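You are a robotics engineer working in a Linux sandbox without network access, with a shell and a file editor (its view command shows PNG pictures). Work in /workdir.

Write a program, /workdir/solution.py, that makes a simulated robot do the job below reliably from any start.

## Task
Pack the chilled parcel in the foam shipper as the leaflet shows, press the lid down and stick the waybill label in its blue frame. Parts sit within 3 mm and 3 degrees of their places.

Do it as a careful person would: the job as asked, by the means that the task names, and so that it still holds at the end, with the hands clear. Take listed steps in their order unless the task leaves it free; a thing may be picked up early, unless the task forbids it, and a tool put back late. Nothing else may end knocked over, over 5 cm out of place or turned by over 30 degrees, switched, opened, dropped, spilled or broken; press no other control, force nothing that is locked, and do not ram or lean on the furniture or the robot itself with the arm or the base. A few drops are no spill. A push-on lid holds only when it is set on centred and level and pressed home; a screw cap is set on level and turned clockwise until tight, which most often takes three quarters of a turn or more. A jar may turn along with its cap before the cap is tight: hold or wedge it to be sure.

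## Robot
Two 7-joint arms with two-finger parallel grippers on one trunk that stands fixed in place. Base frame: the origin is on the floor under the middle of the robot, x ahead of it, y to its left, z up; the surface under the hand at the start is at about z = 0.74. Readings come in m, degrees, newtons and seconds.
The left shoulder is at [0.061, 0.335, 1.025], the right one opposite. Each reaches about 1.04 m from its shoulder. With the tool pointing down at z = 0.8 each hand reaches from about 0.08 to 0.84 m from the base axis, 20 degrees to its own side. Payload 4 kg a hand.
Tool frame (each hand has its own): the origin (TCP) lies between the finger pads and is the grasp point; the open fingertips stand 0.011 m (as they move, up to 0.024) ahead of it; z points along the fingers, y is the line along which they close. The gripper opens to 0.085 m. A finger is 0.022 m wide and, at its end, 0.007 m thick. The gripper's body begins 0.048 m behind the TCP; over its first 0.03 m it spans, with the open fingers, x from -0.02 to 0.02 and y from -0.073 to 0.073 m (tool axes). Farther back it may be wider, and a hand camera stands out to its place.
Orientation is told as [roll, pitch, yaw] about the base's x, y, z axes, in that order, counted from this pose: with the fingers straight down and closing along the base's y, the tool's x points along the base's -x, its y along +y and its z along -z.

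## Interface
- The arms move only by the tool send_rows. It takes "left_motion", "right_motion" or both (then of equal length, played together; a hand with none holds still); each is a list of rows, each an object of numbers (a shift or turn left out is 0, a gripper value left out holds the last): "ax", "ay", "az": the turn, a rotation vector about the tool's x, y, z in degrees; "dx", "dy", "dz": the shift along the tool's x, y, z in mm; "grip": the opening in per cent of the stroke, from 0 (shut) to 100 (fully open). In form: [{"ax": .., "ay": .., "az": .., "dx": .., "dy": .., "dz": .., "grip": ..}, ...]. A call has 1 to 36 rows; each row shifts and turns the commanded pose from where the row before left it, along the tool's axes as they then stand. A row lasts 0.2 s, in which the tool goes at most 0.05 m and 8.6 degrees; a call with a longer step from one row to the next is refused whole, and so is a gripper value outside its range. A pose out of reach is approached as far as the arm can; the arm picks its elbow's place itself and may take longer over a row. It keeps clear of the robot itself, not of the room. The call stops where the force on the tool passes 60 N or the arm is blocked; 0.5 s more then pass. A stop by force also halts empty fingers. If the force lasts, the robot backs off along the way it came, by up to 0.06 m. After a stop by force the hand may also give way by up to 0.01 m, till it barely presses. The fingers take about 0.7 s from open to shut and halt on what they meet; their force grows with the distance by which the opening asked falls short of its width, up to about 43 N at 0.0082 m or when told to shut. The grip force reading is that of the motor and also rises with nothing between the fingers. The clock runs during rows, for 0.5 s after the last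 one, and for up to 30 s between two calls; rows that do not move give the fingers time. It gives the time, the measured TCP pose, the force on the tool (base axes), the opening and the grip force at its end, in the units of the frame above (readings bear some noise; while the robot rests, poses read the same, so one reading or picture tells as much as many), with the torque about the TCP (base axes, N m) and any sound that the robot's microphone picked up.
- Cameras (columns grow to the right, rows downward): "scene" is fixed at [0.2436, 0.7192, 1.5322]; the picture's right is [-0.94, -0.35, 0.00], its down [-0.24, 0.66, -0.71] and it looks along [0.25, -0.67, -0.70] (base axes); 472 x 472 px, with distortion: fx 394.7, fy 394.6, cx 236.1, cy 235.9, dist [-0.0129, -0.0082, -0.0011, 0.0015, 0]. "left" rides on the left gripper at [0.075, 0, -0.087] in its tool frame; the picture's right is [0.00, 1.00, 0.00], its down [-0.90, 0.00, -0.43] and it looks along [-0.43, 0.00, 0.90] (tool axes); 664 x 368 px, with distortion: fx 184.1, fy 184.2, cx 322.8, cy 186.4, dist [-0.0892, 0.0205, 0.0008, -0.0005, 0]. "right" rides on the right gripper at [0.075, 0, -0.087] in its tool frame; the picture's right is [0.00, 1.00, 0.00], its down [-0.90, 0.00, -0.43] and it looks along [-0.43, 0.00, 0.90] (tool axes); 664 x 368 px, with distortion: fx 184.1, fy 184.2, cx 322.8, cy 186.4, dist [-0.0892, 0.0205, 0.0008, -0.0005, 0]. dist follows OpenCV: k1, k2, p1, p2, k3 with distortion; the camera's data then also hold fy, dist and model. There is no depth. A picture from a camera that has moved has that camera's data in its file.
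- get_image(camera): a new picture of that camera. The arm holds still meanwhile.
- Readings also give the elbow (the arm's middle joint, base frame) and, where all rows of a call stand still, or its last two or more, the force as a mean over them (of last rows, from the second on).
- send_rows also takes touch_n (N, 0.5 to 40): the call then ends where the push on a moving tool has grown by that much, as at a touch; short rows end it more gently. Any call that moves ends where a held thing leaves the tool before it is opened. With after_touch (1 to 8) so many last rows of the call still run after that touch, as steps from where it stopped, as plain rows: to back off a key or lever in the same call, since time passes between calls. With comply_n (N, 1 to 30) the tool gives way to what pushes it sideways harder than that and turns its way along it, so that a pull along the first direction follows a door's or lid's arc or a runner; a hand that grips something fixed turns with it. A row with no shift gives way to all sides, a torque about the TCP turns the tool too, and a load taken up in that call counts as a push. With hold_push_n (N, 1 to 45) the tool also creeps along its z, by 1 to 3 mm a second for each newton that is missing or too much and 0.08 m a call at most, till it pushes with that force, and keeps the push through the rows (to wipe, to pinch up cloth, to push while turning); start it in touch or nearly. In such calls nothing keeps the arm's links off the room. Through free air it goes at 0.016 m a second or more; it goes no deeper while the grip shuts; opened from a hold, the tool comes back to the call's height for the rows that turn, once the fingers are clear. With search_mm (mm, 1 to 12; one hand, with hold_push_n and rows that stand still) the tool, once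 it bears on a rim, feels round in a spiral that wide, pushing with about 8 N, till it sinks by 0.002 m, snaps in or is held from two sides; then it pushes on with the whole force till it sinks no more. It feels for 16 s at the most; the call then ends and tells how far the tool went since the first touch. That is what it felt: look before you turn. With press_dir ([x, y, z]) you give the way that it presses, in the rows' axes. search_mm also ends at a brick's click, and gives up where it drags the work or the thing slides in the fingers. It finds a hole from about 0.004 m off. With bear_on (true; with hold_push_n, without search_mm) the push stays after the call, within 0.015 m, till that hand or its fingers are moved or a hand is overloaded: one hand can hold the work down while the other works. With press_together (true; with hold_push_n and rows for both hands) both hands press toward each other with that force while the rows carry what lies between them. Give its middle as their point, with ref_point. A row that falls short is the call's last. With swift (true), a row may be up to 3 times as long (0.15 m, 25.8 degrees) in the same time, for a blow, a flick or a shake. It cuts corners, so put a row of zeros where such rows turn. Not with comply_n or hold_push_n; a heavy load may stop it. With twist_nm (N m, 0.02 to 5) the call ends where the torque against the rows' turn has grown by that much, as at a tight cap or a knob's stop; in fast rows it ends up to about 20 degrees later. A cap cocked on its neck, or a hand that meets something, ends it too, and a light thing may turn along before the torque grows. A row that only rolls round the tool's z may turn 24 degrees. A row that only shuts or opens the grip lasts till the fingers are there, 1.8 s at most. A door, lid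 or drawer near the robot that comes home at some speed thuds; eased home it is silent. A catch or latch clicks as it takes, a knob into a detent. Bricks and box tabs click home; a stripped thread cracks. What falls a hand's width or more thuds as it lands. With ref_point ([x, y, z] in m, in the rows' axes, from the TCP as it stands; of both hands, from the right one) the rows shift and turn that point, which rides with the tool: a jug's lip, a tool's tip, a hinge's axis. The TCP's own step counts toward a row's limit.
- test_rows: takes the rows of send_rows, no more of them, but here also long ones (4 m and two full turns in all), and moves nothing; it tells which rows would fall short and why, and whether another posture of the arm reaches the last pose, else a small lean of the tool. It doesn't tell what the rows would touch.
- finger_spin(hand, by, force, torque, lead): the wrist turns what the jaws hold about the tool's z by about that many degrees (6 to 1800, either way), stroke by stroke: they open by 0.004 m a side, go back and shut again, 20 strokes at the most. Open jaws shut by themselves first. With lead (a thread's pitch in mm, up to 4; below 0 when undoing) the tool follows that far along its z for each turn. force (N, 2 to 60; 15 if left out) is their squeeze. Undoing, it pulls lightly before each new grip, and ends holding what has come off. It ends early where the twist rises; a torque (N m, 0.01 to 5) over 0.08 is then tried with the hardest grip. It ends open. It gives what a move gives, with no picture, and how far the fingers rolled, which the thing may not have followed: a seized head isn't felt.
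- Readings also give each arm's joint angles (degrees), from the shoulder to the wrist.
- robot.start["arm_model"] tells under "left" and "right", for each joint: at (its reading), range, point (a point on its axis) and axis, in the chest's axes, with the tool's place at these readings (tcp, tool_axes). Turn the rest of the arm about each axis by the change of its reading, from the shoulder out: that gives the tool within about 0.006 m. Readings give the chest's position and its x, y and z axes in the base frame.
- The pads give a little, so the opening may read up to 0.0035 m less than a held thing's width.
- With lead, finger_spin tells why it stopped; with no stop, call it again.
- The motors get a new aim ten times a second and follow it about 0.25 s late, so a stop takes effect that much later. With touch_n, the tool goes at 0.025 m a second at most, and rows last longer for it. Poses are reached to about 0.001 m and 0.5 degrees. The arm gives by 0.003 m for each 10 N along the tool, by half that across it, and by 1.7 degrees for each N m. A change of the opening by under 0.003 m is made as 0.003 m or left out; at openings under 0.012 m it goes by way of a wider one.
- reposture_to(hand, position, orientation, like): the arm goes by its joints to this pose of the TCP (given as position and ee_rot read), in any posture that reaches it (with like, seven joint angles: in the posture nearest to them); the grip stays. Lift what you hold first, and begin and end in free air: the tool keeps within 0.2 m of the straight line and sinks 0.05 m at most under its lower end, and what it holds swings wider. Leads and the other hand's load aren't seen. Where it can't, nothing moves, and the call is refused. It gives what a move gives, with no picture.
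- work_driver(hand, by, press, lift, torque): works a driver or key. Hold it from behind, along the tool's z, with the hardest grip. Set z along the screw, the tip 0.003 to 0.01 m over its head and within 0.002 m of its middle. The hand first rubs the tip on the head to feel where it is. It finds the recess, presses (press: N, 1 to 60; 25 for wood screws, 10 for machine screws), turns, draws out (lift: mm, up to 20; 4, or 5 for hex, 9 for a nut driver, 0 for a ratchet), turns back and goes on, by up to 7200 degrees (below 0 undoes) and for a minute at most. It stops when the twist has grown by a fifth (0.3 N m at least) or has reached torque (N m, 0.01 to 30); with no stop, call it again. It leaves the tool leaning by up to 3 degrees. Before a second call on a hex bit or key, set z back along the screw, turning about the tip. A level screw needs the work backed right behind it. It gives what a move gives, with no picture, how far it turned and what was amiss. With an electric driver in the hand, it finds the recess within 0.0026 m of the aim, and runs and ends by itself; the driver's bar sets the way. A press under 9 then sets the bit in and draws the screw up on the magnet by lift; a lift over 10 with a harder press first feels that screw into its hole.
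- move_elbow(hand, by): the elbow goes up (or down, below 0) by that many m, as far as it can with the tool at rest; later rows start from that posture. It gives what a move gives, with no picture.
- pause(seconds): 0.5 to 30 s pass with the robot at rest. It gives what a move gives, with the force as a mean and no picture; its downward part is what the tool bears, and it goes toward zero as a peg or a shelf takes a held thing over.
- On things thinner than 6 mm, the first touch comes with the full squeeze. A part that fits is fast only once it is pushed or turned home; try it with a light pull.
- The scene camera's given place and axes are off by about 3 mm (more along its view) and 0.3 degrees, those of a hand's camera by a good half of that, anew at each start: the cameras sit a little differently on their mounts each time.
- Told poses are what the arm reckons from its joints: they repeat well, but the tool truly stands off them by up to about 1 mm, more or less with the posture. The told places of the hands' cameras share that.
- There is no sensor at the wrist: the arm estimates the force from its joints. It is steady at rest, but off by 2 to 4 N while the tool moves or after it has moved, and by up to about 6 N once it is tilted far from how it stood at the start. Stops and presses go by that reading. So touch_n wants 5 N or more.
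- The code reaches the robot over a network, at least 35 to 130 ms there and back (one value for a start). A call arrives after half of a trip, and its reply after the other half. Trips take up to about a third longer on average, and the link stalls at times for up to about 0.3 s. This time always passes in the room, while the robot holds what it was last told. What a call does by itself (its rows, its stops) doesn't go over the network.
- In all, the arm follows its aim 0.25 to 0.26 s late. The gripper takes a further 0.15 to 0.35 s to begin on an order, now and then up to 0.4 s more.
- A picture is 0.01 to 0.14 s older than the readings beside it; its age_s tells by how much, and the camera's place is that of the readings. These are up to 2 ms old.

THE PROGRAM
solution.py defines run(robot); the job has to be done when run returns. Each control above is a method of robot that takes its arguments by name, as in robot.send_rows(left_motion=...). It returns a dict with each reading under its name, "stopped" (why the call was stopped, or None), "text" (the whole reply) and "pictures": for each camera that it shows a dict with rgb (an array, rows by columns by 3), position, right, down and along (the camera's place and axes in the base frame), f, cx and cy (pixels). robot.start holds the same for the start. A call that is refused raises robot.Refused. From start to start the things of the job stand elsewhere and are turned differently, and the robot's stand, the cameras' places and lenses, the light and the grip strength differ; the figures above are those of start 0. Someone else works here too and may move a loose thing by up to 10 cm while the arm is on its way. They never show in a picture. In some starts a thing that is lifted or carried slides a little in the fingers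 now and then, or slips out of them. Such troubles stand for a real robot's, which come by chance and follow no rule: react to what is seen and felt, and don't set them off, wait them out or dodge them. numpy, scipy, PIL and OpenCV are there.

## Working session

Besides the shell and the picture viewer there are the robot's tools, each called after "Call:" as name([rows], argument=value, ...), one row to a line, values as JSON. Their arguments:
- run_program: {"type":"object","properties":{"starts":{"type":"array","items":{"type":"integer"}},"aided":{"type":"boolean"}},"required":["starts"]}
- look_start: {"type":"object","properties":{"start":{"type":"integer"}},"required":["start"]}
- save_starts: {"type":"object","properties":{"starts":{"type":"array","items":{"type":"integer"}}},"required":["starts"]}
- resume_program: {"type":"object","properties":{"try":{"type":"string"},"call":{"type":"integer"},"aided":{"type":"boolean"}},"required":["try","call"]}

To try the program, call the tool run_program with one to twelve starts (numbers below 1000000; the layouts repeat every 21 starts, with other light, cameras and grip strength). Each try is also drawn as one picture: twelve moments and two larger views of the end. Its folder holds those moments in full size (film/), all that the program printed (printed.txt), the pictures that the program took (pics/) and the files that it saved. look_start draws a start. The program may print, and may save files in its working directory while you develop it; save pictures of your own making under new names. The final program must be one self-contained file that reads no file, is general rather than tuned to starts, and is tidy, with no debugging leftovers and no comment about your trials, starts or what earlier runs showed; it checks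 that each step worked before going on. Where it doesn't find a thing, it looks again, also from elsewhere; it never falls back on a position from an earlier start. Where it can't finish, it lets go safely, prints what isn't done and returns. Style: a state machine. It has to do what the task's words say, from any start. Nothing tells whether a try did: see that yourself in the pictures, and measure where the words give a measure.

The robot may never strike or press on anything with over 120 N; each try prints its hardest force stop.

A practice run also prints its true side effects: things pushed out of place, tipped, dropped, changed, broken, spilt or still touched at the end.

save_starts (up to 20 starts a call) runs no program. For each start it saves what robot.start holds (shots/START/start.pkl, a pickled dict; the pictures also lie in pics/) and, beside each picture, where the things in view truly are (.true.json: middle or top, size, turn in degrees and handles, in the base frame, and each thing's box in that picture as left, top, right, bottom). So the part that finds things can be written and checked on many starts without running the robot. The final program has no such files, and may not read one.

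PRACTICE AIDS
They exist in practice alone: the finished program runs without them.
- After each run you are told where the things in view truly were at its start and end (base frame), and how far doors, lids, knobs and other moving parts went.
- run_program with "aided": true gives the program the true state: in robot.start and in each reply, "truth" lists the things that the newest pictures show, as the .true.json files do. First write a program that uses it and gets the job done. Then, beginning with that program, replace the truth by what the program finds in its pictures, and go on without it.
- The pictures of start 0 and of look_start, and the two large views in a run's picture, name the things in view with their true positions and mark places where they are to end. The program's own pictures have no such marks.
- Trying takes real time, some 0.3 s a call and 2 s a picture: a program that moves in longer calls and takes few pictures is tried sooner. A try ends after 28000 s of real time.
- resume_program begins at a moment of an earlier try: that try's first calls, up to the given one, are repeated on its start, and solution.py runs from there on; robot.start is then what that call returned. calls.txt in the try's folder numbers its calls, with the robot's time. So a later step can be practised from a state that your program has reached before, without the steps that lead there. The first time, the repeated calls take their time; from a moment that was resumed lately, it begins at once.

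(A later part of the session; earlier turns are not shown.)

View /workdir/v/scenes.png

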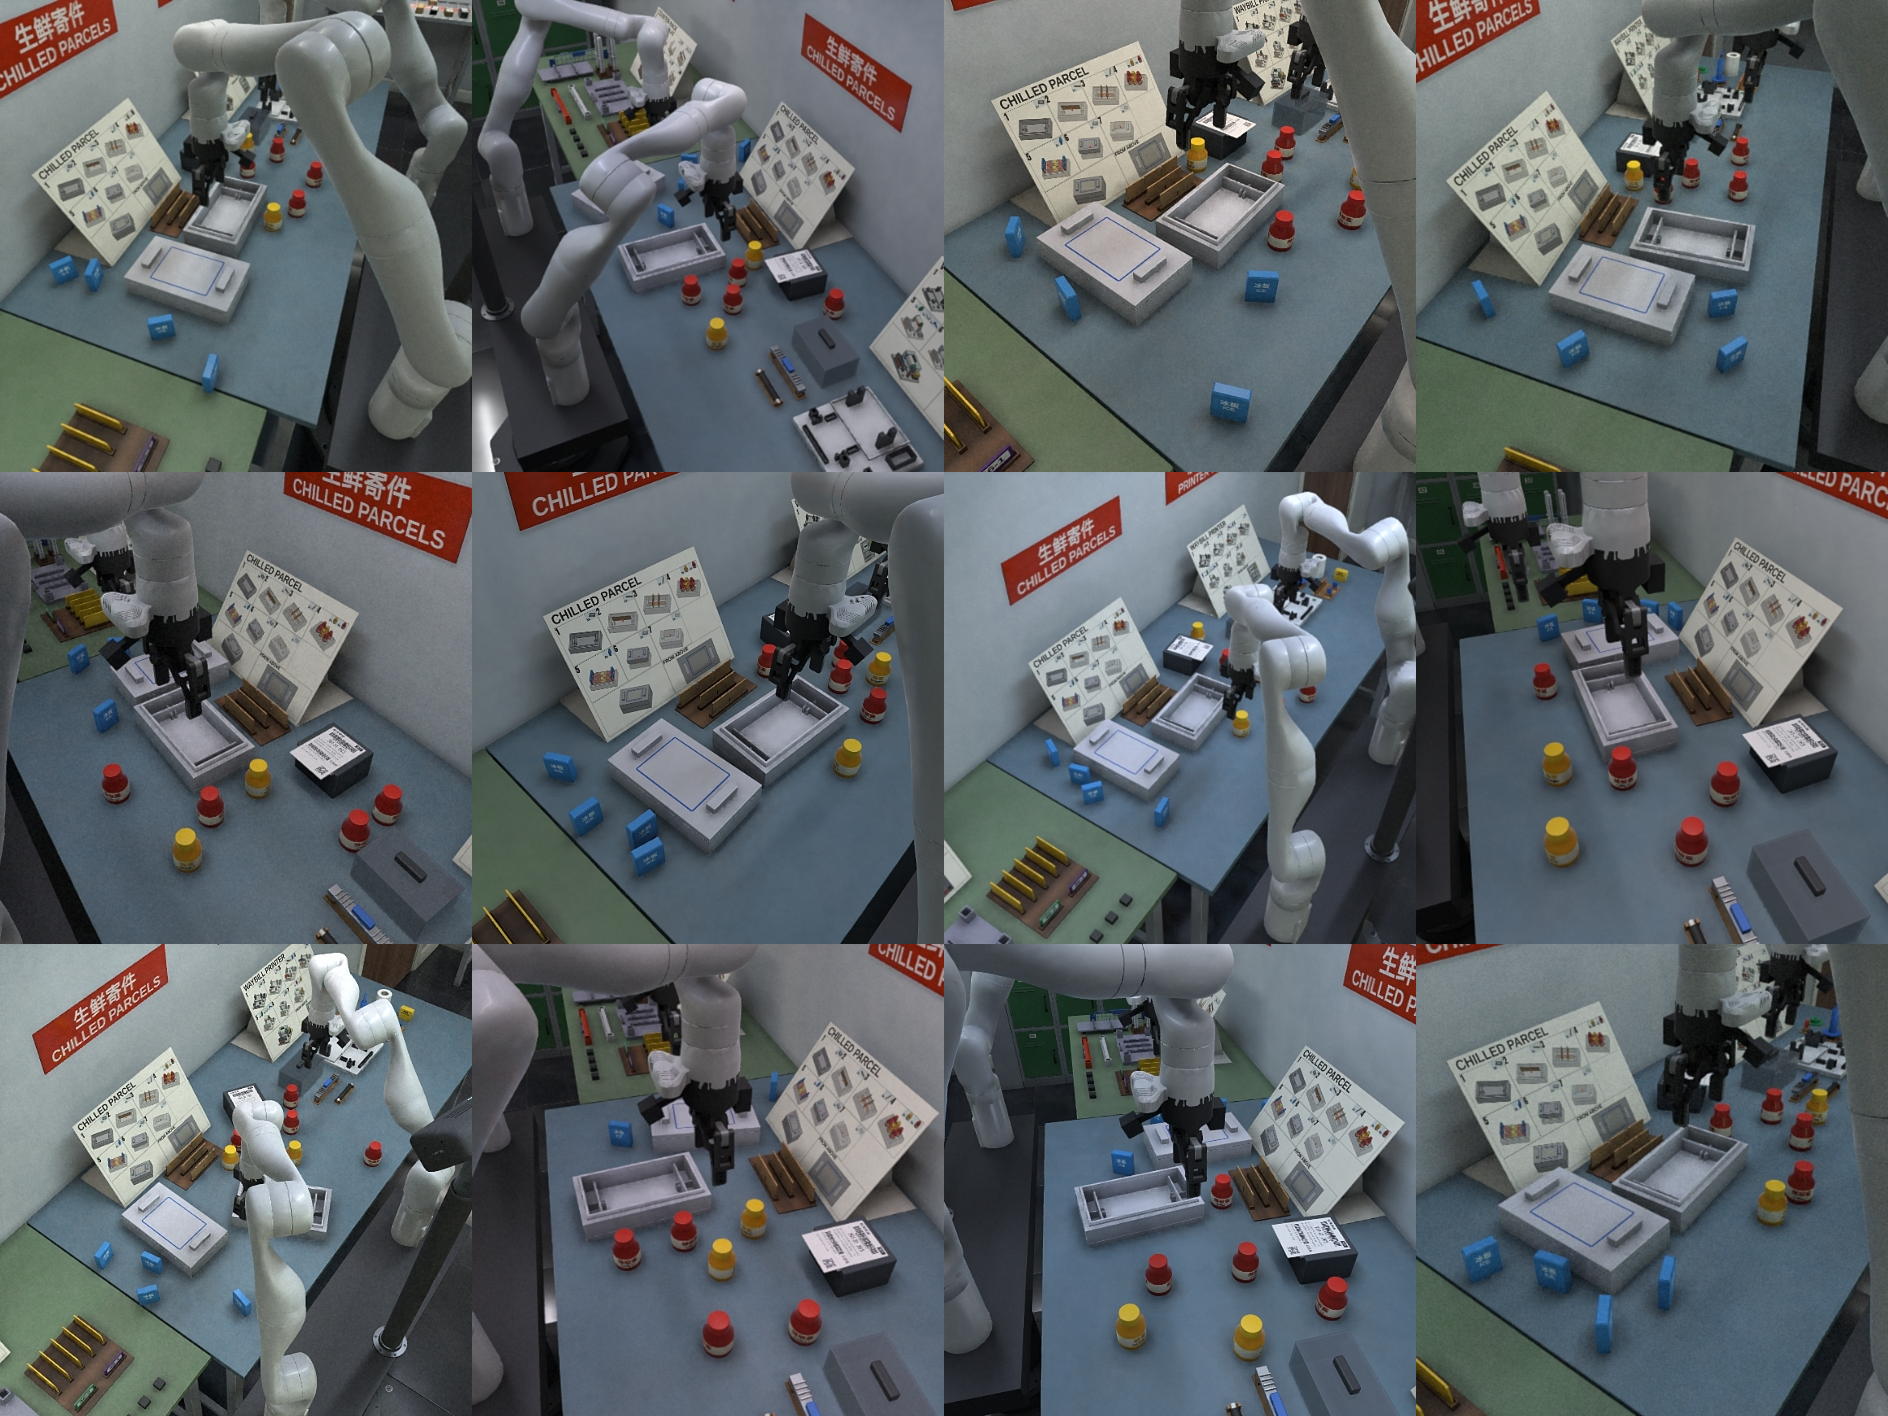

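View /workdir/v/s0.png

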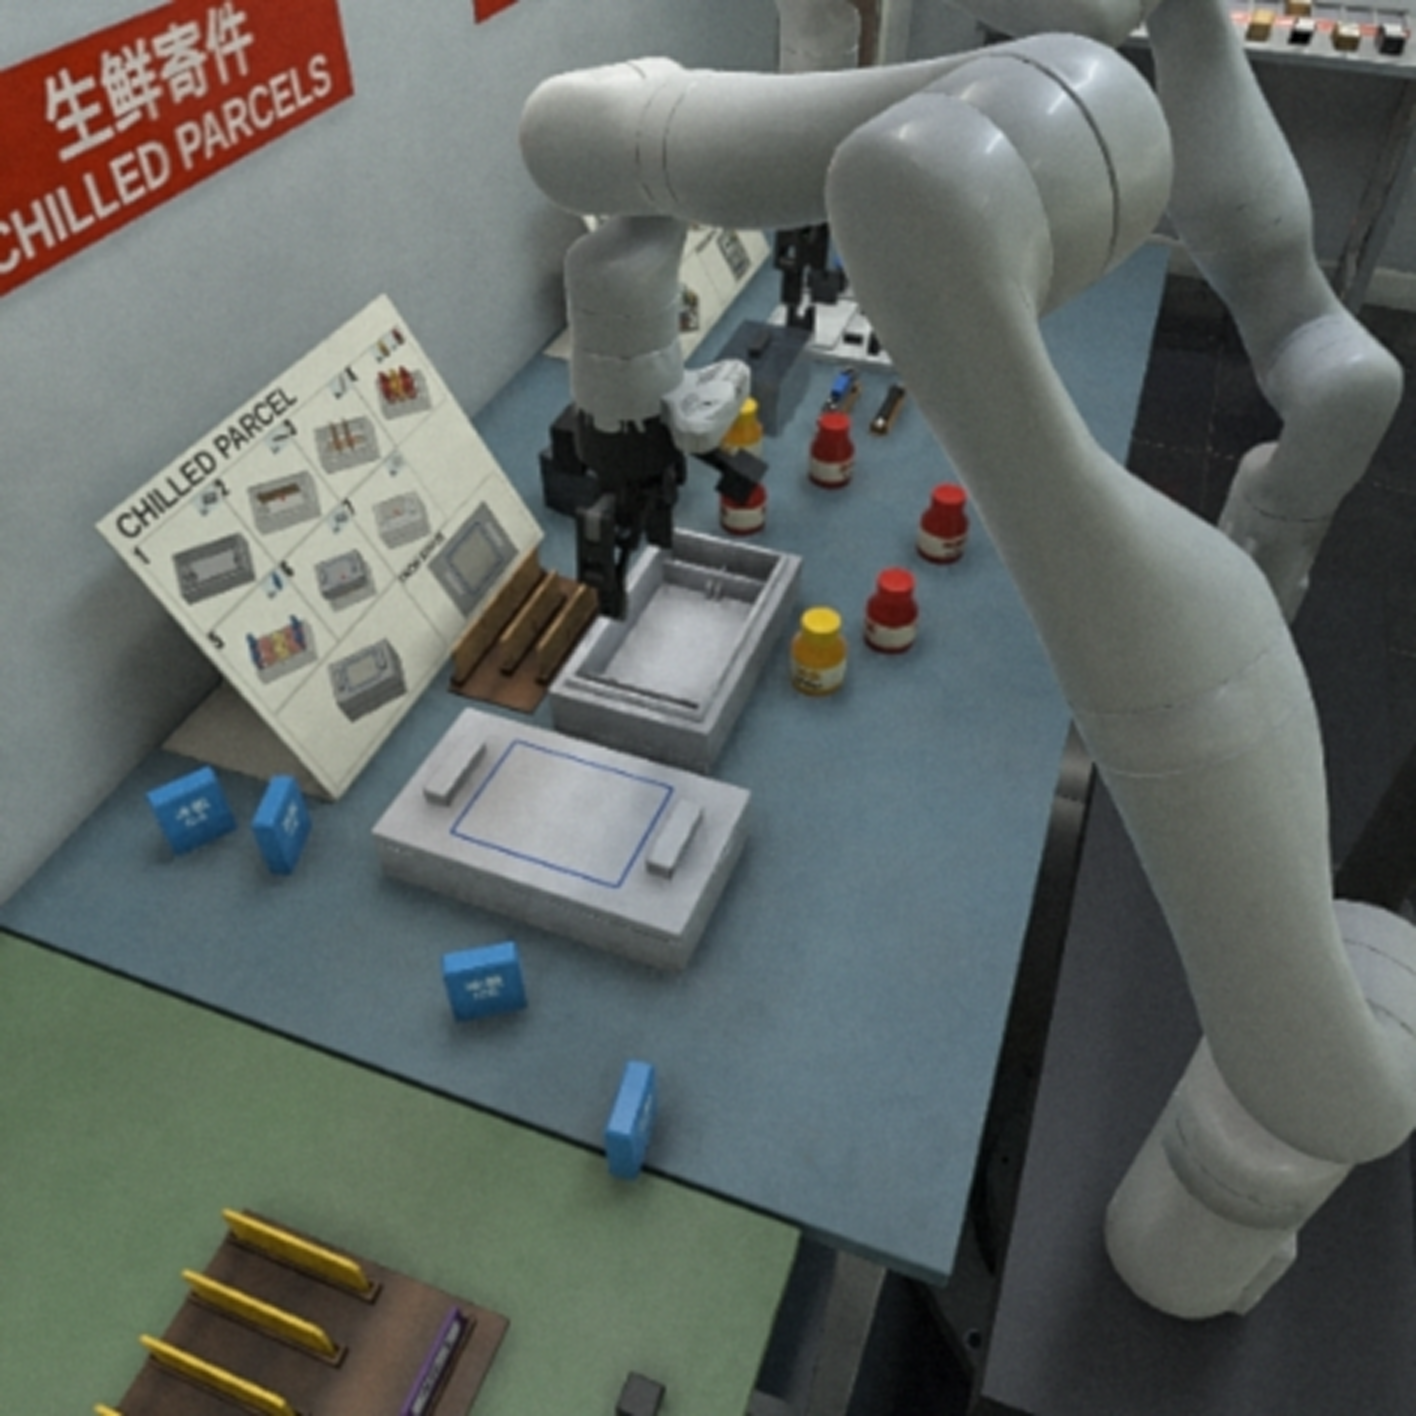

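```bash
cd /workdir && cat > lay.py <<'E'
import json,pickle,sys
for s in range(20):
    T={}
    for c in ['scene','left','right']:
        for t in json.load(open(f'shots/{s}/pics/000_{c}.true.json'))['things']:
            T[(t['name'],tuple(t['centre']))]=t
    d=pickle.load(open(f'shots/{s}/start.pkl','rb'))
    print('==',s,'L',d['left_position'],d['left_ee_rot'],'R',d['right_position'],'chest',d['chest position'], 'f',d['pictures']['left']['f'],d['pictures']['left']['rgb'].shape, d['pictures']['scene']['rgb'].shape)
    by={}
    for (n,c),t in T.items(): by.setdefault(n,[]).append(t)
    print('  ',' | '.join(n.split()[0]+n.split()[1][0]+' '+' '.join('(%.2f,%.2f,%d)'%(t['centre'][0],t['centre'][1],t['yaw']) for t in ts) for n,ts in by.items()))
    sz={n:(tuple(ts[0]['size']),tuple(ts[0]['foot_top_z'])) for n,ts in by.items()}
    if s==0: sz0=sz
    diff={n:v for n,v in sz.items() if v!=sz0.get(n)}
    if diff: print('   DIFF',diff)
E
python3 lay.py
```

```text
== 0 L [0.5377, 0.0804, 0.9915] [0.1, 0.0, 0.0] R [0.5579, -0.4131, 1.005] chest [0.0001, -0.0001, 1.0248] f 184.1 (368, 664, 3) (472, 472, 3)
   foams (0.57,-0.09,-91) | longd (0.76,-0.07,-90) | shortd (0.72,-0.07,-90) (0.69,-0.07,-90) | chillis (0.39,-0.20,24) (0.59,-0.33,-156) (0.53,-0.46,-10) (0.37,-0.36,145) | honeyb (0.44,-0.11,86) (0.64,-0.45,58) | iceb (0.80,0.25,16) (0.57,0.33,-56) (0.42,0.39,-174) (0.88,0.26,146) | foaml (0.57,0.17,-1) | waybilll (0.73,-0.32,-104)
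== 1 L [0.4997, 0.2131, 1.0185] [0.0, 0.0, 0.0] R [0.4573, -0.2939, 1.0951] chest [0.0001, -0.0, 1.0246] f 184.1 (368, 664, 3) (472, 472, 3)
   foams (0.44,-0.02,179) | longd (0.76,0.03,-90) | shortd (0.72,0.03,-90) (0.69,0.03,-90) | chillis (0.44,-0.17,-140) (0.58,-0.16,-13) (0.77,-0.37,-164) (0.53,-0.25,-150) | honeyb (0.66,-0.12,-2) (0.44,-0.34,-113) | iceb (0.67,0.40,-122) (0.88,0.39,-53) (0.59,0.28,-31) (0.49,0.16,-156) | foaml (0.40,0.35,25) | waybilll (0.72,-0.23,-94)
== 2 L [0.5165, 0.1698, 1.0405] [0.0, 0.0, 0.1] R [0.5114, -0.1838, 0.9937] chest [0.0, 0.0, 1.0246] f 184.1 (368, 664, 3) (472, 472, 3)
   foams (0.56,0.03,-87) | longd (0.76,0.03,-90) | shortd (0.72,0.03,-90) (0.69,0.03,-90) | chillis (0.42,0.01,-167) (0.34,-0.15,-109) (0.60,-0.30,48) (0.56,-0.18,51) | honeyb (0.74,-0.11,84) (0.38,-0.30,31) | iceb (0.28,0.39,115) (0.37,0.17,-54) (0.62,0.41,-106) (0.83,0.37,43) | foaml (0.64,0.28,0) | waybilll (0.74,-0.23,-89)
== 3 L [0.5181, 0.162, 1.0009] [0.1, 0.1, -0.2] R [0.4304, -0.1628, 1.063] chest [0.0, -0.0, 1.0248] f 184.1 (368, 664, 3) (472, 472, 3)
   foams (0.48,0.08,4) | longd (0.76,0.03,-90) | shortd (0.72,0.03,-90) (0.69,0.03,-90) | chillis (0.62,-0.10,-72) (0.57,-0.19,-36) (0.45,-0.36,163) (0.42,-0.18,45) | honeyb (0.70,-0.35,-131) (0.72,-0.13,111) | iceb (0.34,0.35,142) (0.62,0.44,-33) (0.38,0.24,121) (0.86,0.39,-126) | foaml (0.59,0.27,-2) | waybilll (0.72,-0.24,-90)
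== 4 L [0.5007, 0.2127, 1.0198] [0.1, 0.0, 0.0] R [0.42, -0.1875, 1.0977] chest [-0.0001, -0.0001, 1.0249] f 184.1 (368, 664, 3) (472, 472, 3)
   foams (0.56,0.03,-90) | longd (0.76,0.03,-90) | shortd (0.72,0.03,-90) (0.69,0.03,-90) | chillis (0.48,-0.17,139) (0.76,-0.37,107) (0.35,-0.01,45) (0.67,-0.37,86) | honeyb (0.59,-0.17,-62) (0.39,-0.23,58) | iceb (0.42,0.20,110) (0.56,0.44,-126) (0.45,0.46,116) (0.70,0.43,29) | foaml (0.63,0.27,-1) | waybilll (0.74,-0.22,-88)
== 5 L [0.4503, 0.0926, 1.0419] [0.2, -0.1, 0.0] R [0.4807, -0.2539, 1.0284] chest [-0.0001, 0.0, 1.0249] f 184.1 (368, 664, 3) (472, 472, 3)
   foams (0.54,-0.03,-95) | longd (0.76,-0.02,-90) | shortd (0.72,-0.02,-90) (0.69,-0.02,-90) | chillis (0.53,-0.25,-171) (0.70,-0.18,72) (0.42,-0.22,85) (0.57,-0.34,145) | honeyb (0.38,-0.04,51) (0.47,-0.34,-64) | iceb (0.57,0.36,-4) (0.52,0.39,166) (0.80,0.38,-60) (0.66,0.41,-3) | foaml (0.59,0.23,2) | waybilll (0.71,-0.32,-105)
== 6 L [0.3758, 0.0193, 1.0458] [-0.1, 0.0, 0.0] R [0.4696, -0.4156, 1.0688] chest [-0.0001, 0.0, 1.0249] f 184.1 (368, 664, 3) (472, 472, 3)
   foams (0.62,-0.15,-87) | longd (0.81,-0.12,-90) | shortd (0.78,-0.12,-90) (0.74,-0.12,-90) | chillis (0.40,-0.29,169) (0.66,-0.41,99) (0.54,-0.43,-73) (0.36,-0.43,-17) | honeyb (0.46,-0.17,-19) (0.83,-0.49,-152) | iceb (0.87,0.24,-117) (0.67,0.29,-37) (0.74,0.26,-73) (0.47,0.24,10) | foaml (0.68,0.13,0) | waybilll (0.78,-0.37,-84)
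== 7 L [0.375, 0.0188, 1.0107] [0.0, 0.1, 0.0] R [0.4737, -0.3936, 1.0816] chest [-0.0, 0.0, 1.0246] f 184.1 (368, 664, 3) (472, 472, 3)
   foams (0.54,-0.13,-89) | longd (0.76,-0.12,-90) | shortd (0.72,-0.12,-90) (0.69,-0.12,-90) | chillis (0.39,0.01,46) (0.48,-0.32,-102) (0.65,-0.42,-79) (0.54,-0.51,-150) | honeyb (0.34,-0.44,-149) (0.37,-0.27,52) | iceb (0.80,0.21,-171) (0.44,0.27,-72) (0.73,0.26,-137) (0.58,0.32,55) | foaml (0.61,0.12,5) | waybilll (0.78,-0.39,-88)
== 8 L [0.3763, 0.0088, 1.014] [0.0, -0.1, -0.2] R [0.5439, -0.5605, 1.0027] chest [-0.0001, -0.0001, 1.0248] f 184.1 (368, 664, 3) (472, 472, 3)
   foams (0.40,-0.17,-155) | longd (0.76,-0.17,-90) | shortd (0.72,-0.17,-90) (0.69,-0.17,-90) | chillis (0.65,-0.31,106) (0.62,-0.57,5) (0.28,-0.51,-51) (0.56,-0.47,-10) | honeyb (0.63,-0.23,3) (0.48,-0.37,171) | iceb (0.53,0.28,143) (0.31,0.15,74) (0.71,0.26,-171) (0.58,0.20,-81) | foaml (0.61,0.07,-4) | waybilll (0.70,-0.43,-122)
== 9 L [0.5157, 0.1706, 1.0259] [0.0, 0.0, 0.0] R [0.4793, -0.2559, 1.0502] chest [0.0002, 0.0002, 1.0247] f 184.1 (368, 664, 3) (472, 472, 3)
   foams (0.40,-0.00,4) | longd (0.76,-0.02,-90) | shortd (0.72,-0.02,-90) (0.69,-0.02,-90) | chillis (0.34,-0.16,86) (0.61,-0.40,-125) (0.46,-0.38,-177) (0.46,-0.14,-68) | honeyb (0.61,-0.15,-146) (0.51,-0.23,153) | iceb (0.39,0.23,61) (0.71,0.38,-1) (0.65,0.36,-121) (0.85,0.34,-26) | foaml (0.60,0.23,-8) | waybilll (0.73,-0.29,-89)
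== 10 L [0.5246, 0.1418, 1.0305] [0.0, 0.0, 0.0] R [0.4742, -0.3271, 1.0371] chest [-0.0002, -0.0, 1.0248] f 184.1 (368, 664, 3) (472, 472, 3)
   foams (0.42,-0.08,6) | longd (0.76,-0.07,-90) | shortd (0.72,-0.07,-90) (0.69,-0.07,-90) | chillis (0.60,-0.31,128) (0.43,-0.30,159) (0.73,-0.43,6) (0.62,-0.09,74) | honeyb (0.36,-0.41,121) (0.55,-0.48,-26) | iceb (0.73,0.31,-114) (0.41,0.09,-119) (0.88,0.27,-55) (0.54,0.30,-142) | foaml (0.62,0.16,4) | waybilll (0.74,-0.31,-92)
== 11 L [0.4437, 0.1209, 1.0431] [0.0, 0.0, 0.1] R [0.533, -0.3323, 1.0051] chest [-0.0002, 0.0001, 1.0248] f 184.1 (368, 664, 3) (472, 472, 3)
   foams (0.58,-0.06,-87) | longd (0.76,-0.07,-90) | shortd (0.72,-0.07,-90) (0.69,-0.07,-90) | chillis (0.45,-0.34,9) (0.62,-0.27,-134) (0.56,-0.41,14) (0.37,-0.16,121) | honeyb (0.39,-0.07,14) (0.47,-0.47,118) | iceb (0.43,0.21,25) (0.70,0.35,165) (0.45,0.34,35) (0.59,0.30,-77) | foaml (0.64,0.18,-1) | waybilll (0.77,-0.37,-66)
== 12 L [0.4448, 0.1161, 1.0367] [0.0, 0.0, 0.0] R [0.4983, -0.2174, 1.0278] chest [-0.0001, -0.0001, 1.0248] f 184.1 (368, 664, 3) (472, 472, 3)
   foams (0.50,0.02,-13) | longd (0.76,0.03,-90) | shortd (0.72,0.03,-90) (0.69,0.03,-90) | chillis (0.49,-0.17,53) (0.61,-0.24,-16) (0.56,-0.38,-68) (0.53,-0.29,61) | honeyb (0.64,-0.15,-58) (0.36,-0.19,-28) | iceb (0.44,0.28,-101) (0.62,0.42,168) (0.32,0.38,149) (0.47,0.21,53) | foaml (0.79,0.48,81) | waybilll (0.79,-0.25,-105)
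== 13 L [0.532, 0.1093, 1.0181] [0.0, 0.0, 0.2] R [0.4902, -0.3908, 1.0503] chest [-0.0001, -0.0, 1.0249] f 184.1 (368, 664, 3) (472, 472, 3)
   foams (0.58,-0.07,85) | longd (0.76,-0.07,-90) | shortd (0.72,-0.07,-90) (0.69,-0.07,-90) | chillis (0.43,-0.18,118) (0.52,-0.35,13) (0.60,-0.37,15) (0.62,-0.27,-178) | honeyb (0.29,-0.30,106) (0.38,-0.51,-151) | iceb (0.76,0.31,-58) (0.87,0.25,100) (0.68,0.33,-80) (0.60,0.34,-22) | foaml (0.57,0.20,1) | waybilll (0.72,-0.39,-91)
== 14 L [0.3735, 0.0444, 1.0232] [0.0, 0.0, 0.0] R [0.4372, -0.3224, 1.058] chest [-0.0001, -0.0, 1.0248] f 184.1 (368, 664, 3) (472, 472, 3)
   foams (0.51,-0.10,-91) | longd (0.81,-0.12,-90) | shortd (0.78,-0.12,-90) (0.74,-0.12,-90) | chillis (0.40,-0.42,-79) (0.67,-0.22,89) (0.83,-0.53,-141) (0.42,-0.31,7) | honeyb (0.62,-0.32,-178) (0.65,-0.41,-18) | iceb (0.53,0.35,-40) (0.74,0.29,-109) (0.49,0.22,-132) (0.61,0.29,164) | foaml (0.69,0.15,1) | waybilll (0.77,-0.39,-90)
== 15 L [0.4173, 0.1939, 1.0856] [0.1, -0.1, -0.2] R [0.4942, -0.2263, 1.063] chest [-0.0002, -0.0002, 1.0249] f 184.1 (368, 664, 3) (472, 472, 3)
   foams (0.58,0.02,-88) | longd (0.76,0.03,-90) | shortd (0.72,0.03,-90) (0.69,0.03,-90) | chillis (0.49,-0.20,11) (0.72,-0.13,110) (0.66,-0.36,-160) (0.41,-0.05,-165) | honeyb (0.60,-0.25,67) (0.39,-0.38,-58) | iceb (0.36,0.38,128) (0.69,0.42,123) (0.34,0.25,114) (0.60,0.41,10) | foaml (0.62,0.28,-2) | waybilll (0.78,-0.26,-98)
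== 16 L [0.3752, 0.0201, 1.0496] [-0.1, 0.1, 0.0] R [0.4734, -0.3367, 1.0046] chest [-0.0001, 0.0002, 1.0249] f 184.1 (368, 664, 3) (472, 472, 3)
   foams (0.58,-0.13,-91) | longd (0.76,-0.12,-90) | shortd (0.72,-0.12,-90) (0.69,-0.12,-90) | chillis (0.40,-0.11,-34) (0.60,-0.39,74) (0.49,-0.41,28) (0.45,-0.33,-91) | honeyb (0.40,-0.23,81) (0.40,-0.42,109) | iceb (0.53,0.28,69) (0.73,0.30,-129) (0.45,0.29,-108) (0.42,0.04,68) | foaml (0.62,0.14,6) | waybilll (0.73,-0.40,-93)
== 17 L [0.438, 0.1399, 1.0571] [0.0, 0.0, 0.0] R [0.4838, -0.2474, 1.0036] chest [-0.0001, -0.0003, 1.025] f 184.1 (368, 664, 3) (472, 472, 3)
   foams (0.56,0.04,-90) | longd (0.76,0.03,-90) | shortd (0.72,0.03,-90) (0.69,0.03,-90) | chillis (0.82,-0.35,-18) (0.41,-0.13,-147) (0.37,-0.33,-45) (0.60,-0.36,113) | honeyb (0.49,-0.21,-82) (0.58,-0.18,76) | iceb (0.37,0.12,21) (0.62,0.40,116) (0.82,0.33,35) (0.43,0.41,18) | foaml (0.62,0.28,0) | waybilll (0.74,-0.24,-88)
== 18 L [0.5239, 0.1427, 1.0249] [0.0, 0.0, 0.0] R [0.4631, -0.2854, 1.0256] chest [0.0001, -0.0001, 1.0249] f 184.1 (368, 664, 3) (472, 472, 3)
   foams (0.48,-0.04,-171) | longd (0.76,-0.07,-90) | shortd (0.72,-0.07,-90) (0.69,-0.07,-90) | chillis (0.32,-0.24,-73) (0.80,-0.45,-147) (0.37,-0.37,87) (0.49,-0.24,-69) | honeyb (0.62,-0.34,125) (0.37,-0.47,117) | iceb (0.74,0.28,39) (0.62,0.33,-35) (0.41,0.35,-7) (0.68,0.37,-27) | foaml (0.53,0.17,-8) | waybilll (0.76,-0.33,-77)
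== 19 L [0.4294, 0.1659, 1.0729] [0.0, 0.0, 0.0] R [0.5033, -0.2054, 1.0541] chest [0.0001, 0.0, 1.025] f 184.1 (368, 664, 3) (472, 472, 3)
   foams (0.63,-0.02,-89) | longd (0.81,-0.02,-90) | shortd (0.78,-0.02,-90) (0.74,-0.02,-90) | chillis (0.76,-0.21,133) (0.42,-0.14,-76) (0.48,-0.37,-131) (0.45,0.01,18) | honeyb (0.61,-0.22,-120) (0.46,-0.29,86) | iceb (0.52,0.36,78) (0.36,0.19,25) (0.68,0.39,50) (0.77,0.35,-3) | foaml (0.67,0.23,2) | waybilll (0.73,-0.34,-109)
```

Call:
look_start(start=2)

```text
clock: 0.0
left_position: [0.5165, 0.1698, 1.0405]
left_ee_rot: [0.0, 0.0, 0.1]
left_contact_force: [0.0, 0.0, 0.0]
left_ft_torque: [0.0, 0.0, 0.0]
left_gripper_width: 0.0851
left_grasp_force: 0.0
left_joint angles: [-4.2, 29.7, -40.1, 75.0, 18.8, 81.9, 145.3]
left_elbow: [0.2641, 0.352, 1.392]
right_position: [0.5114, -0.1838, 0.9937]
right_ee_rot: [0.0, 0.0, 0.0]
right_contact_force: [0.0, 0.0, 0.0]
right_ft_torque: [0.0, 0.0, 0.0]
right_gripper_width: 0.0851
right_grasp_force: 0.0
right_joint angles: [-11.0, 32.8, -48.2, 83.0, 24.7, 75.1, 141.0]
right_elbow: [0.278, -0.38, 1.381]
chest position: [0.0, 0.0, 1.0246]
chest axes: [[1.0, 0.0, 0.0], [0.0, 1.0, 0.0], [0.0, 0.0, 1.0]]
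pictures: runs/002_start2/pics/000_scene.png, runs/002_start2/pics/000_right.png, runs/002_start2/pics/000_left.png
```

```bash
cd /workdir && mkdir -p dev && cat > dev/xlib.py <<'E'
import numpy as np, cv2, time, json, pickle
from scipy.spatial.transform import Rotation as Rot
R0=np.diag([-1.,1.,-1.])
def rot(yaw=0,pitch=0,roll=0):
    return Rot.from_euler('xyz',[roll,pitch,yaw],degrees=True).as_matrix()@R0
class X:
    def __init__(s,robot):
        s.r=robot; s.last=robot.start; s.n=0
    def pose(s,h):
        r=s.last[h+'_ee_rot']
        return np.array(s.last[h+'_position']),rot(r[2],r[1],r[0])
    def rows(s,h,p,R,step=0.04,ang=8,grip=None,start=None):
        p0,Rc=start or s.pose(h)
        p=np.array(p,float)
        rv=Rot.from_matrix(Rc.T@R).as_rotvec(degrees=True)
        n=int(max(1,np.ceil(np.linalg.norm(p-p0)/step),np.ceil(np.linalg.norm(rv)/ang)))
        out=[]
        for i in range(n):
            d=Rc.T@(p-p0)/n*1000
            row=dict(dx=d[0],dy=d[1],dz=d[2],ax=rv[0]/n,ay=rv[1]/n,az=rv[2]/n)
            if grip is not None: row['grip']=grip
            out.append({k:float(v) for k,v in row.items()})
            Rc=Rc@Rot.from_rotvec(rv/n,degrees=True).as_matrix()
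        return out
    def go(s,h,p,R=None,step=0.04,grip=None,tail=1,**kw):
        if R is None: R=s.pose(h)[1]
        rows=s.rows(h,p,R,step=step,grip=grip)+[{}]*tail
        for i in range(0,len(rows),36):
            s.last=s.r.send_rows(**{h+'_motion':rows[i:i+36]},**kw)
            if s.last['stopped']: break
        s.rep(h,p)
        return s.last
    def rep(s,h,p=None):
        L=s.last
        e='' if p is None else 'err %s'%np.round((np.array(L[h+'_position'])-p)*1000,1)
        print('t%.1f'%L['clock'],h,L[h+'_position'],L[h+'_ee_rot'],e,'F',L[h+'_contact_force'],'w',L[h+'_gripper_width'],L[h+'_grasp_force'],'stop',L['stopped'])
    def grip(s,h,w):
        s.last=s.r.send_rows(**{h+'_motion':[{'grip':float(w/0.085*100)}]})
        s.rep(h)
    def pic(s,c):
        r=s.r.get_image(camera=c)
        return r
    def things(s,name):
        return [t for t in s.r.start['truth'] if t['name']==name]
E
cat > dev/e1.py <<'E'
def run(robot):
    x=X(robot)
    print(type(robot.start['truth']), str(robot.start['truth'])[:600])
    print(dir(robot))
    x.go('right',[0.45,-0.45,1.05],rot())
    print(x.last['text']); print(x.last.keys(), x.last['pictures'].keys())
    x.go('left',[0.70,0.03,1.05],rot(0,-20))
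    r=x.pic('left'); print(r['text'], r.keys())
    x.pic('scene')
    x.go('left',[0.76,0.03,1.0],rot(0,-15))
    x.pic('left')
    x.go('left',[0.76,0.03,0.93],rot(0,-15))
    x.pic('left')
    x.pic('scene')
    x.go('left',[0.70,0.03,0.95],rot(0,0))
    x.pic('left')
    x.go('left',[0.56,0.03,0.90],rot(0,0))
    x.pic('left')
E
cat dev/xlib.py dev/e1.py > solution.py
python3 - <<'E'
import json,numpy as np
# leaflet corners in start 0 & others, bottom corners on the table
def ray(s,u,v):
    c=json.load(open(f'/workdir/shots/{s}/pics/000_scene.json'))
    d=np.array(c['along'])+(u-c['cx'])/c['f']*np.array(c['right'])+(v-c['cy'])/c['f']*np.array(c['down'])
    return np.array(c['position']),d
def tri(rs):
    A=np.zeros((3,3));b=np.zeros(3)
    for p,d in rs:
        d=d/np.linalg.norm(d);M=np.eye(3)-np.outer(d,d);A+=M;b+=M@p
    return np.linalg.solve(A,b)
p,d=ray(0,333/3,800/3);print(p+d*(0.74-p[2])/d[2])
print(tri([ray(2,991-944,100),ray(4,250,551-472)]),tri([ray(2,1168-944,41),ray(4,359,615-472)]))
E
```

```text
[0.79292541 0.18762313 0.74      ]
[0.9141063  0.3029707  1.02041358] [ 0.86002393 -0.12958594  1.03763354]
```

```bash
cd /workdir && cat > dev/e1.py <<'E'
def run(robot):
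    x=X(robot)
    print(type(robot.start['truth']), str(robot.start['truth'])[:300])
    print([a for a in dir(robot) if a[0]!='_'])
    x.go('right',[0.45,-0.45,1.05],rot())
    print(x.last['text']); print(x.last.keys(), x.last['pictures'].keys())
    x.go('left',[0.68,0.08,1.05],rot(0,-60))
    r=x.pic('left'); print(r['text'], r.keys())
    x.pic('scene')
    for y in (0.22,0.12,0.02,-0.06):
        x.go('left',[0.84,y,1.04],rot(0,-60))
        x.pic('left')
    for y in (-0.06,0.02,0.12,0.22):
        x.go('left',[0.81,y,0.94],rot(0,-55))
        x.pic('left')
    x.go('left',[0.70,0.03,0.93],rot(0,-35))
    x.pic('left')
    x.go('left',[0.70,0.03,0.86],rot(0,-35))
    x.pic('left')
    x.go('left',[0.70,0.03,0.95],rot(0,0))
    x.pic('left')
    x.go('left',[0.60,0.03,0.86],rot(0,0))
    x.pic('left')
    x.go('left',[0.60,0.03,0.86],rot(-90,0))
    x.pic('left')
E
cat dev/xlib.py dev/e1.py > solution.py
```

```text
(no output)
```

Call:
run_program(starts=[2], aided=true)

```text
start 2: the program ran to its end; ended at 30 s after 30 calls; force stops 0; side effects: none; picture: runs/003_start2/film.png
truly, at the start (base frame, m): foam shipper middle [0.561, 0.026, 0.771], turned -87.0 degrees; long divider middle [0.763, 0.03, 0.767], turned -90.0 degrees; short divider middle [0.725, 0.03, 0.767], turned -90.0 degrees; short divider middle [0.687, 0.03, 0.767], turned -90.0 degrees; chilli sauce bottle middle [0.422, 0.01, 0.779], turned -167.0 degrees; honey bottle middle [0.737, -0.107, 0.779], turned 84.0 degrees; chilli sauce bottle middle [0.339, -0.149, 0.779], turned -109.0 degrees; chilli sauce bottle middle [0.596, -0.3, 0.779], turned 48.0 degrees; honey bottle middle [0.382, -0.304, 0.779], turned 31.0 degrees; chilli sauce bottle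 middle [0.56, -0.178, 0.779], turned 51.0 degrees; ice brick middle [0.282, 0.392, 0.774], turned 115.0 degrees; ice brick middle [0.372, 0.167, 0.774], turned -54.0 degrees; ice brick middle [0.621, 0.412, 0.774], turned -106.0 degrees; ice brick middle [0.832, 0.371, 0.774], turned 43.0 degrees; foam lid middle [0.639, 0.281, 0.777], turned 0.0 degrees; waybill label middle [0.739, -0.231, 0.815], turned -89.0 degrees
truly, at the end (base frame, m): foam shipper middle [0.561, 0.026, 0.771], turned -87.0 degrees; long divider middle [0.763, 0.03, 0.767], turned -90.0 degrees; short divider middle [0.725, 0.03, 0.767], turned -90.0 degrees; short divider middle [0.687, 0.03, 0.767], turned -90.0 degrees; chilli sauce bottle middle [0.422, 0.01, 0.779], turned -167.0 degrees; honey bottle middle [0.737, -0.107, 0.779], turned 84.0 degrees; chilli sauce bottle middle [0.339, -0.149, 0.779], turned -109.0 degrees; chilli sauce bottle middle [0.596, -0.3, 0.779], turned 48.0 degrees; honey bottle middle [0.382, -0.304, 0.779], turned 31.0 degrees; chilli sauce bottle middle [0.56, -0.178, 0.779], turned 51.0 degrees; ice brick middle [0.282, 0.392, 0.774], turned 115.0 degrees; ice brick middle [0.372, 0.167, 0.774], turned -54.0 degrees; ice brick middle [0.621, 0.412, 0.774], turned -106.0 degrees; ice brick middle [0.832, 0.371, 0.774], turned 43.0 degrees; foam lid middle [0.639, 0.281, 0.777], turned 0.0 degrees; waybill label middle [0.739, -0.231, 0.815], turned -89.0 degrees
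 -0.02]
right_gripper_width: 0.0851
right_grasp_force: 0.0
right_joint angles: [-60.4, 26.1, -65.3, 88.2, 23.8, 81.0, 173.6]
right_elbow: [0.1409, -0.491, 1.4051]
right joints allow a turn about the tool's z of: [360.0, -40.0]
chest position: [0.0, 0.0, 1.0246]
chest axes: [[1.0, -0.0001, 0.0], [0.0001, 1.0, 0.0], [0.0, 0.0, 1.0]]
dict_keys(['stopped', 'text', 'clock', 'left_position', 'left_ee_rot', 'left_contact_force', 'left_ft_torque', 'left_gripper_width', 'left_grasp_force', 'left_joint angles', 'left_elbow', 'right_position', 'right_ee_rot', 'right_contact_force', 'right_ft_torque', 'right_gripper_width', 'right_grasp_force', 'right_joint angles', 'right_elbow', "right joints allow a turn about the tool's z of", 'chest position', 'chest axes', 'truth', 'pictures']) dict_keys([])
t5.1 left [0.6793, 0.079, 1.0494] [-0.2, -59.9, 0.3] err [-0.7 -1.  -0.6] F [-0.7, 1.4, -0.4] w 0.0851 0.0 stop None
taken dict_keys(['stopped', 'text', 'taken', 'truth', 'pictures'])
t7.4 left [0.8409, 0.2208, 1.0415] [-0.1, -60.0, -0.1] err [0.9 0.8 1.5] F [1.3, 0.2, 0.2] w 0.0851 0.0 stop None
t8.9 left [0.8399, 0.1191, 1.0383] [0.0, -59.9, -0.2] err [-0.1 -0.9 -1.7] F [-0.5, 0.4, -2.7] w 0.0851 0.0 stop None
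t10.4 left [0.8403, 0.0205, 1.0408] [0.3, -60.4, -0.2] err [0.3 0.5 0.8] F [1.7, 1.2, -1.9] w 0.0851 0.0 stop None
t12.0 left [0.8403, -0.0599, 1.039] [-0.1, -59.7, 0.2] err [ 0.3  0.1 -1. ] F [1.6, 0.7, 0.3] w 0.0851 0.0 stop None
t13.5 left [0.8104, -0.0601, 0.941] [0.3, -55.3, -0.1] err [ 0.4 -0.1  1. ] F [-0.5, -0.2, -1.0] w 0.0851 0.1 stop None
t15.0 left [0.8097, 0.0201, 0.9397] [-0.1, -54.9, 0.2] err [-0.3  0.1 -0.3] F [0.7, 0.0, -1.0] w 0.0851 0.0 stop None
t16.6 left [0.8104, 0.1204, 0.9401] [-0.1, -55.0, -0.2] err [0.4 0.4 0.1] F [-0.6, 0.6, -1.6] w 0.0851 0.1 stop None
t18.3 left [0.8097, 0.2195, 0.9403] [0.1, -55.0, -0.2] err [-0.3 -0.5  0.3] F [-0.8, 2.3, -1.1] w 0.0851 0.1 stop None
t21.3 left [0.7009, 0.0303, 0.9301] [0.0, -35.0, 0.3] err [0.9 0.3 0.1] F [-0.1, 0.8, -0.5] w 0.0851 0.0 stop None
t22.6 left [0.6999, 0.0302, 0.8595] [-0.2, -34.9, -0.1] err [-0.1  0.2 -0.5] F [0.8, 0.3, -1.6] w 0.0851 0.2 stop None
t24.8 left [0.7002, 0.0289, 0.9447] [0.0, -2.1, 0.0] err [ 0.2 -1.1 -5.3] F [0.9, 0.2, 0.4] w 0.0851 0.0 stop None
t26.9 left [0.6003, 0.0309, 0.8598] [0.1, -0.1, 0.1] err [ 0.3  0.9 -0.2] F [-0.1, 0.5, -1.7] w 0.0851 0.1 stop None
t30.2 left [0.6, 0.0293, 0.8601] [-0.2, 0.0, -90.2] err [ 0.  -0.7  0.1] F [1.7, -0.2, 0.5] w 0.0851 0.0 stop None
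```

```bash
cd /workdir && ls runs/003_start2 runs/003_start2/pics; head -c 1800 runs/003_start2/printed.txt; cat runs/003_start2/calls.txt | cut -c1-200 | head
cat > mont.py <<'E'
import sys,cv2,numpy as np
# usage: out cols scale [crop x0,y0,x1,y1] files...
out,cols,sc=sys.argv[1],int(sys.argv[2]),float(sys.argv[3]); fs=sys.argv[4:]
crop=None
if ',' in fs[0]: crop=list(map(int,fs[0].split(','))); fs=fs[1:]
ims=[]
for f in fs:
    im=cv2.imread(f)
    if crop: im=im[crop[1]:crop[3],crop[0]:crop[2]]
    im=cv2.resize(im,None,fx=sc,fy=sc,interpolation=cv2.INTER_CUBIC if sc>1 else cv2.INTER_AREA)
    cv2.putText(im,'/'.join(f.split('/')[-3:]).replace('pics/',''),(3,12),0,0.42,(0,255,255),1)
    ims.append(im)
H=max(i.shape[0] for i in ims);W=max(i.shape[1] for i in ims)
ims=[cv2.copyMakeBorder(i,0,H-i.shape[0],0,W-i.shape[1],0) for i in ims]
while len(ims)%cols: ims.append(np.zeros_like(ims[0]))
cv2.imwrite(out,np.vstack([np.hstack(ims[i:i+cols]) for i in range(0,len(ims),cols)]))
E
python3 mont.py v/a.png 2 1.4 $(ls runs/003_start2/pics/*left.png | sed -n '2,9p')
```

```text
runs/003_start2:
calls.txt
film
film.png
pics
printed.txt
solution.py

runs/003_start2/pics:
000_left.json
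000_left.png
000_right.json
000_right.png
000_scene.json
000_scene.png
004_left.json
004_left.png
005_scene.json
005_scene.png
007_left.json
007_left.png
009_left.json
009_left.png
012_left.json
012_left.png
014_left.json
014_left.png
016_left.json
016_left.png
018_left.json
018_left.png
021_left.json
021_left.png
023_left.json
023_left.png
025_left.json
025_left.png
028_left.json
028_left.png
030_left.json
030_left.png
032_left.json
032_left.png
035_left.json
035_left.png
<class 'list'> [{'name': 'foam shipper', 'centre': [0.561, 0.026, 0.771], 'size': [0.273, 0.156, 0.063], 'yaw': -87.0, 'tilt': 0, 'foot_top_z': [0.74, 0.803]}, {'name': 'long divider', 'centre': [0.763, 0.03, 0.767], 'size': [0.179, 0.003, 0.044], 'yaw': -90.0, 'tilt': 0, 'foot_top_z': [0.745, 0.789]}, {'name': 's
['Refused', 'start']
t2.3 right [0.4493, -0.4501, 1.0495] [0.0, 0.0, 0.0] err [-0.7 -0.1 -0.5] F [0.6, 1.0, -0.8] w 0.0851 0.0 stop None
clock: 2.3
left_position: [0.5166, 0.1698, 1.0405]
left_ee_rot: [0.0, 0.0, 0.1]
left_contact_force: [1.0, -0.8, -0.3]
left_ft_torque: [0.1, 0.07, -0.18]
left_gripper_width: 0.0851
left_grasp_force: 0.0
left_joint angles: [-4.2, 29.7, -40.1, 75.0, 18.8, 81.9, 145.3]
left_elbow: [0.2641, 0.352, 1.392]
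right_position: [0.4493, -0.4501, 1.0495]
right_ee_rot: [0.0, 0.0, 0.0]
right_contact_force: [0.6, 1.0, -0.8]
right_ft_torque: [-0.18, 0.04, -0.02]
right_gripper_width: 0.0851
right_grasp_force: 0.0
right_joint angles: [-60.4, 26.1, -65.3, 88.2, 23.8, 81.0, 173.6]
right_elbow: [0.1409, -0.491, 1.4051]
right joints allow a turn about the tool's z of: [360.0, -40.0]
chest position: [0.0, 0.0, 1.0246]
chest axes: [[1.0, -0.0001, 0.0], [0.0001, 1.0, 0.0], [0.0, 0.0, 1.0]]
dict_keys(['stopped', 'text', 'clock', 'left_position', 'left_ee_rot', 'left_contact_force', 'left_ft_torque', 'left_gripper_width', 'left_grasp_force', 'left_joint angles', 'left_elbow', 'right_position', 'right_ee_rot', 'right_contact_force', 'right_ft_torque', 'right_gripper_width', 'right_grasp_force', 'right_joint angles', 'right_elbow', "right joints allow a turn about the tool's z of", 'chest position', 'chest axes', 'truth', 'pictures']) dict_keys([])
t5.1 left [0.6793, 0.079, 1.0494] [-0.2, -59.9, 0.3] err [-0.7 -1.  -0.6] F [-0.7, 1.4, -0.4] w 0.0851 0.0 st1 2.3 s send_rows
2 5.1 s send_rows
3 5.3 s get_image
4 5.4 s get_image
5 7.4 s send_rows
6 7.5 s get_image
7 8.9 s send_rows
8 9.0 s get_image
9 10.4 s send_rows
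10 10.6 s get_image
```

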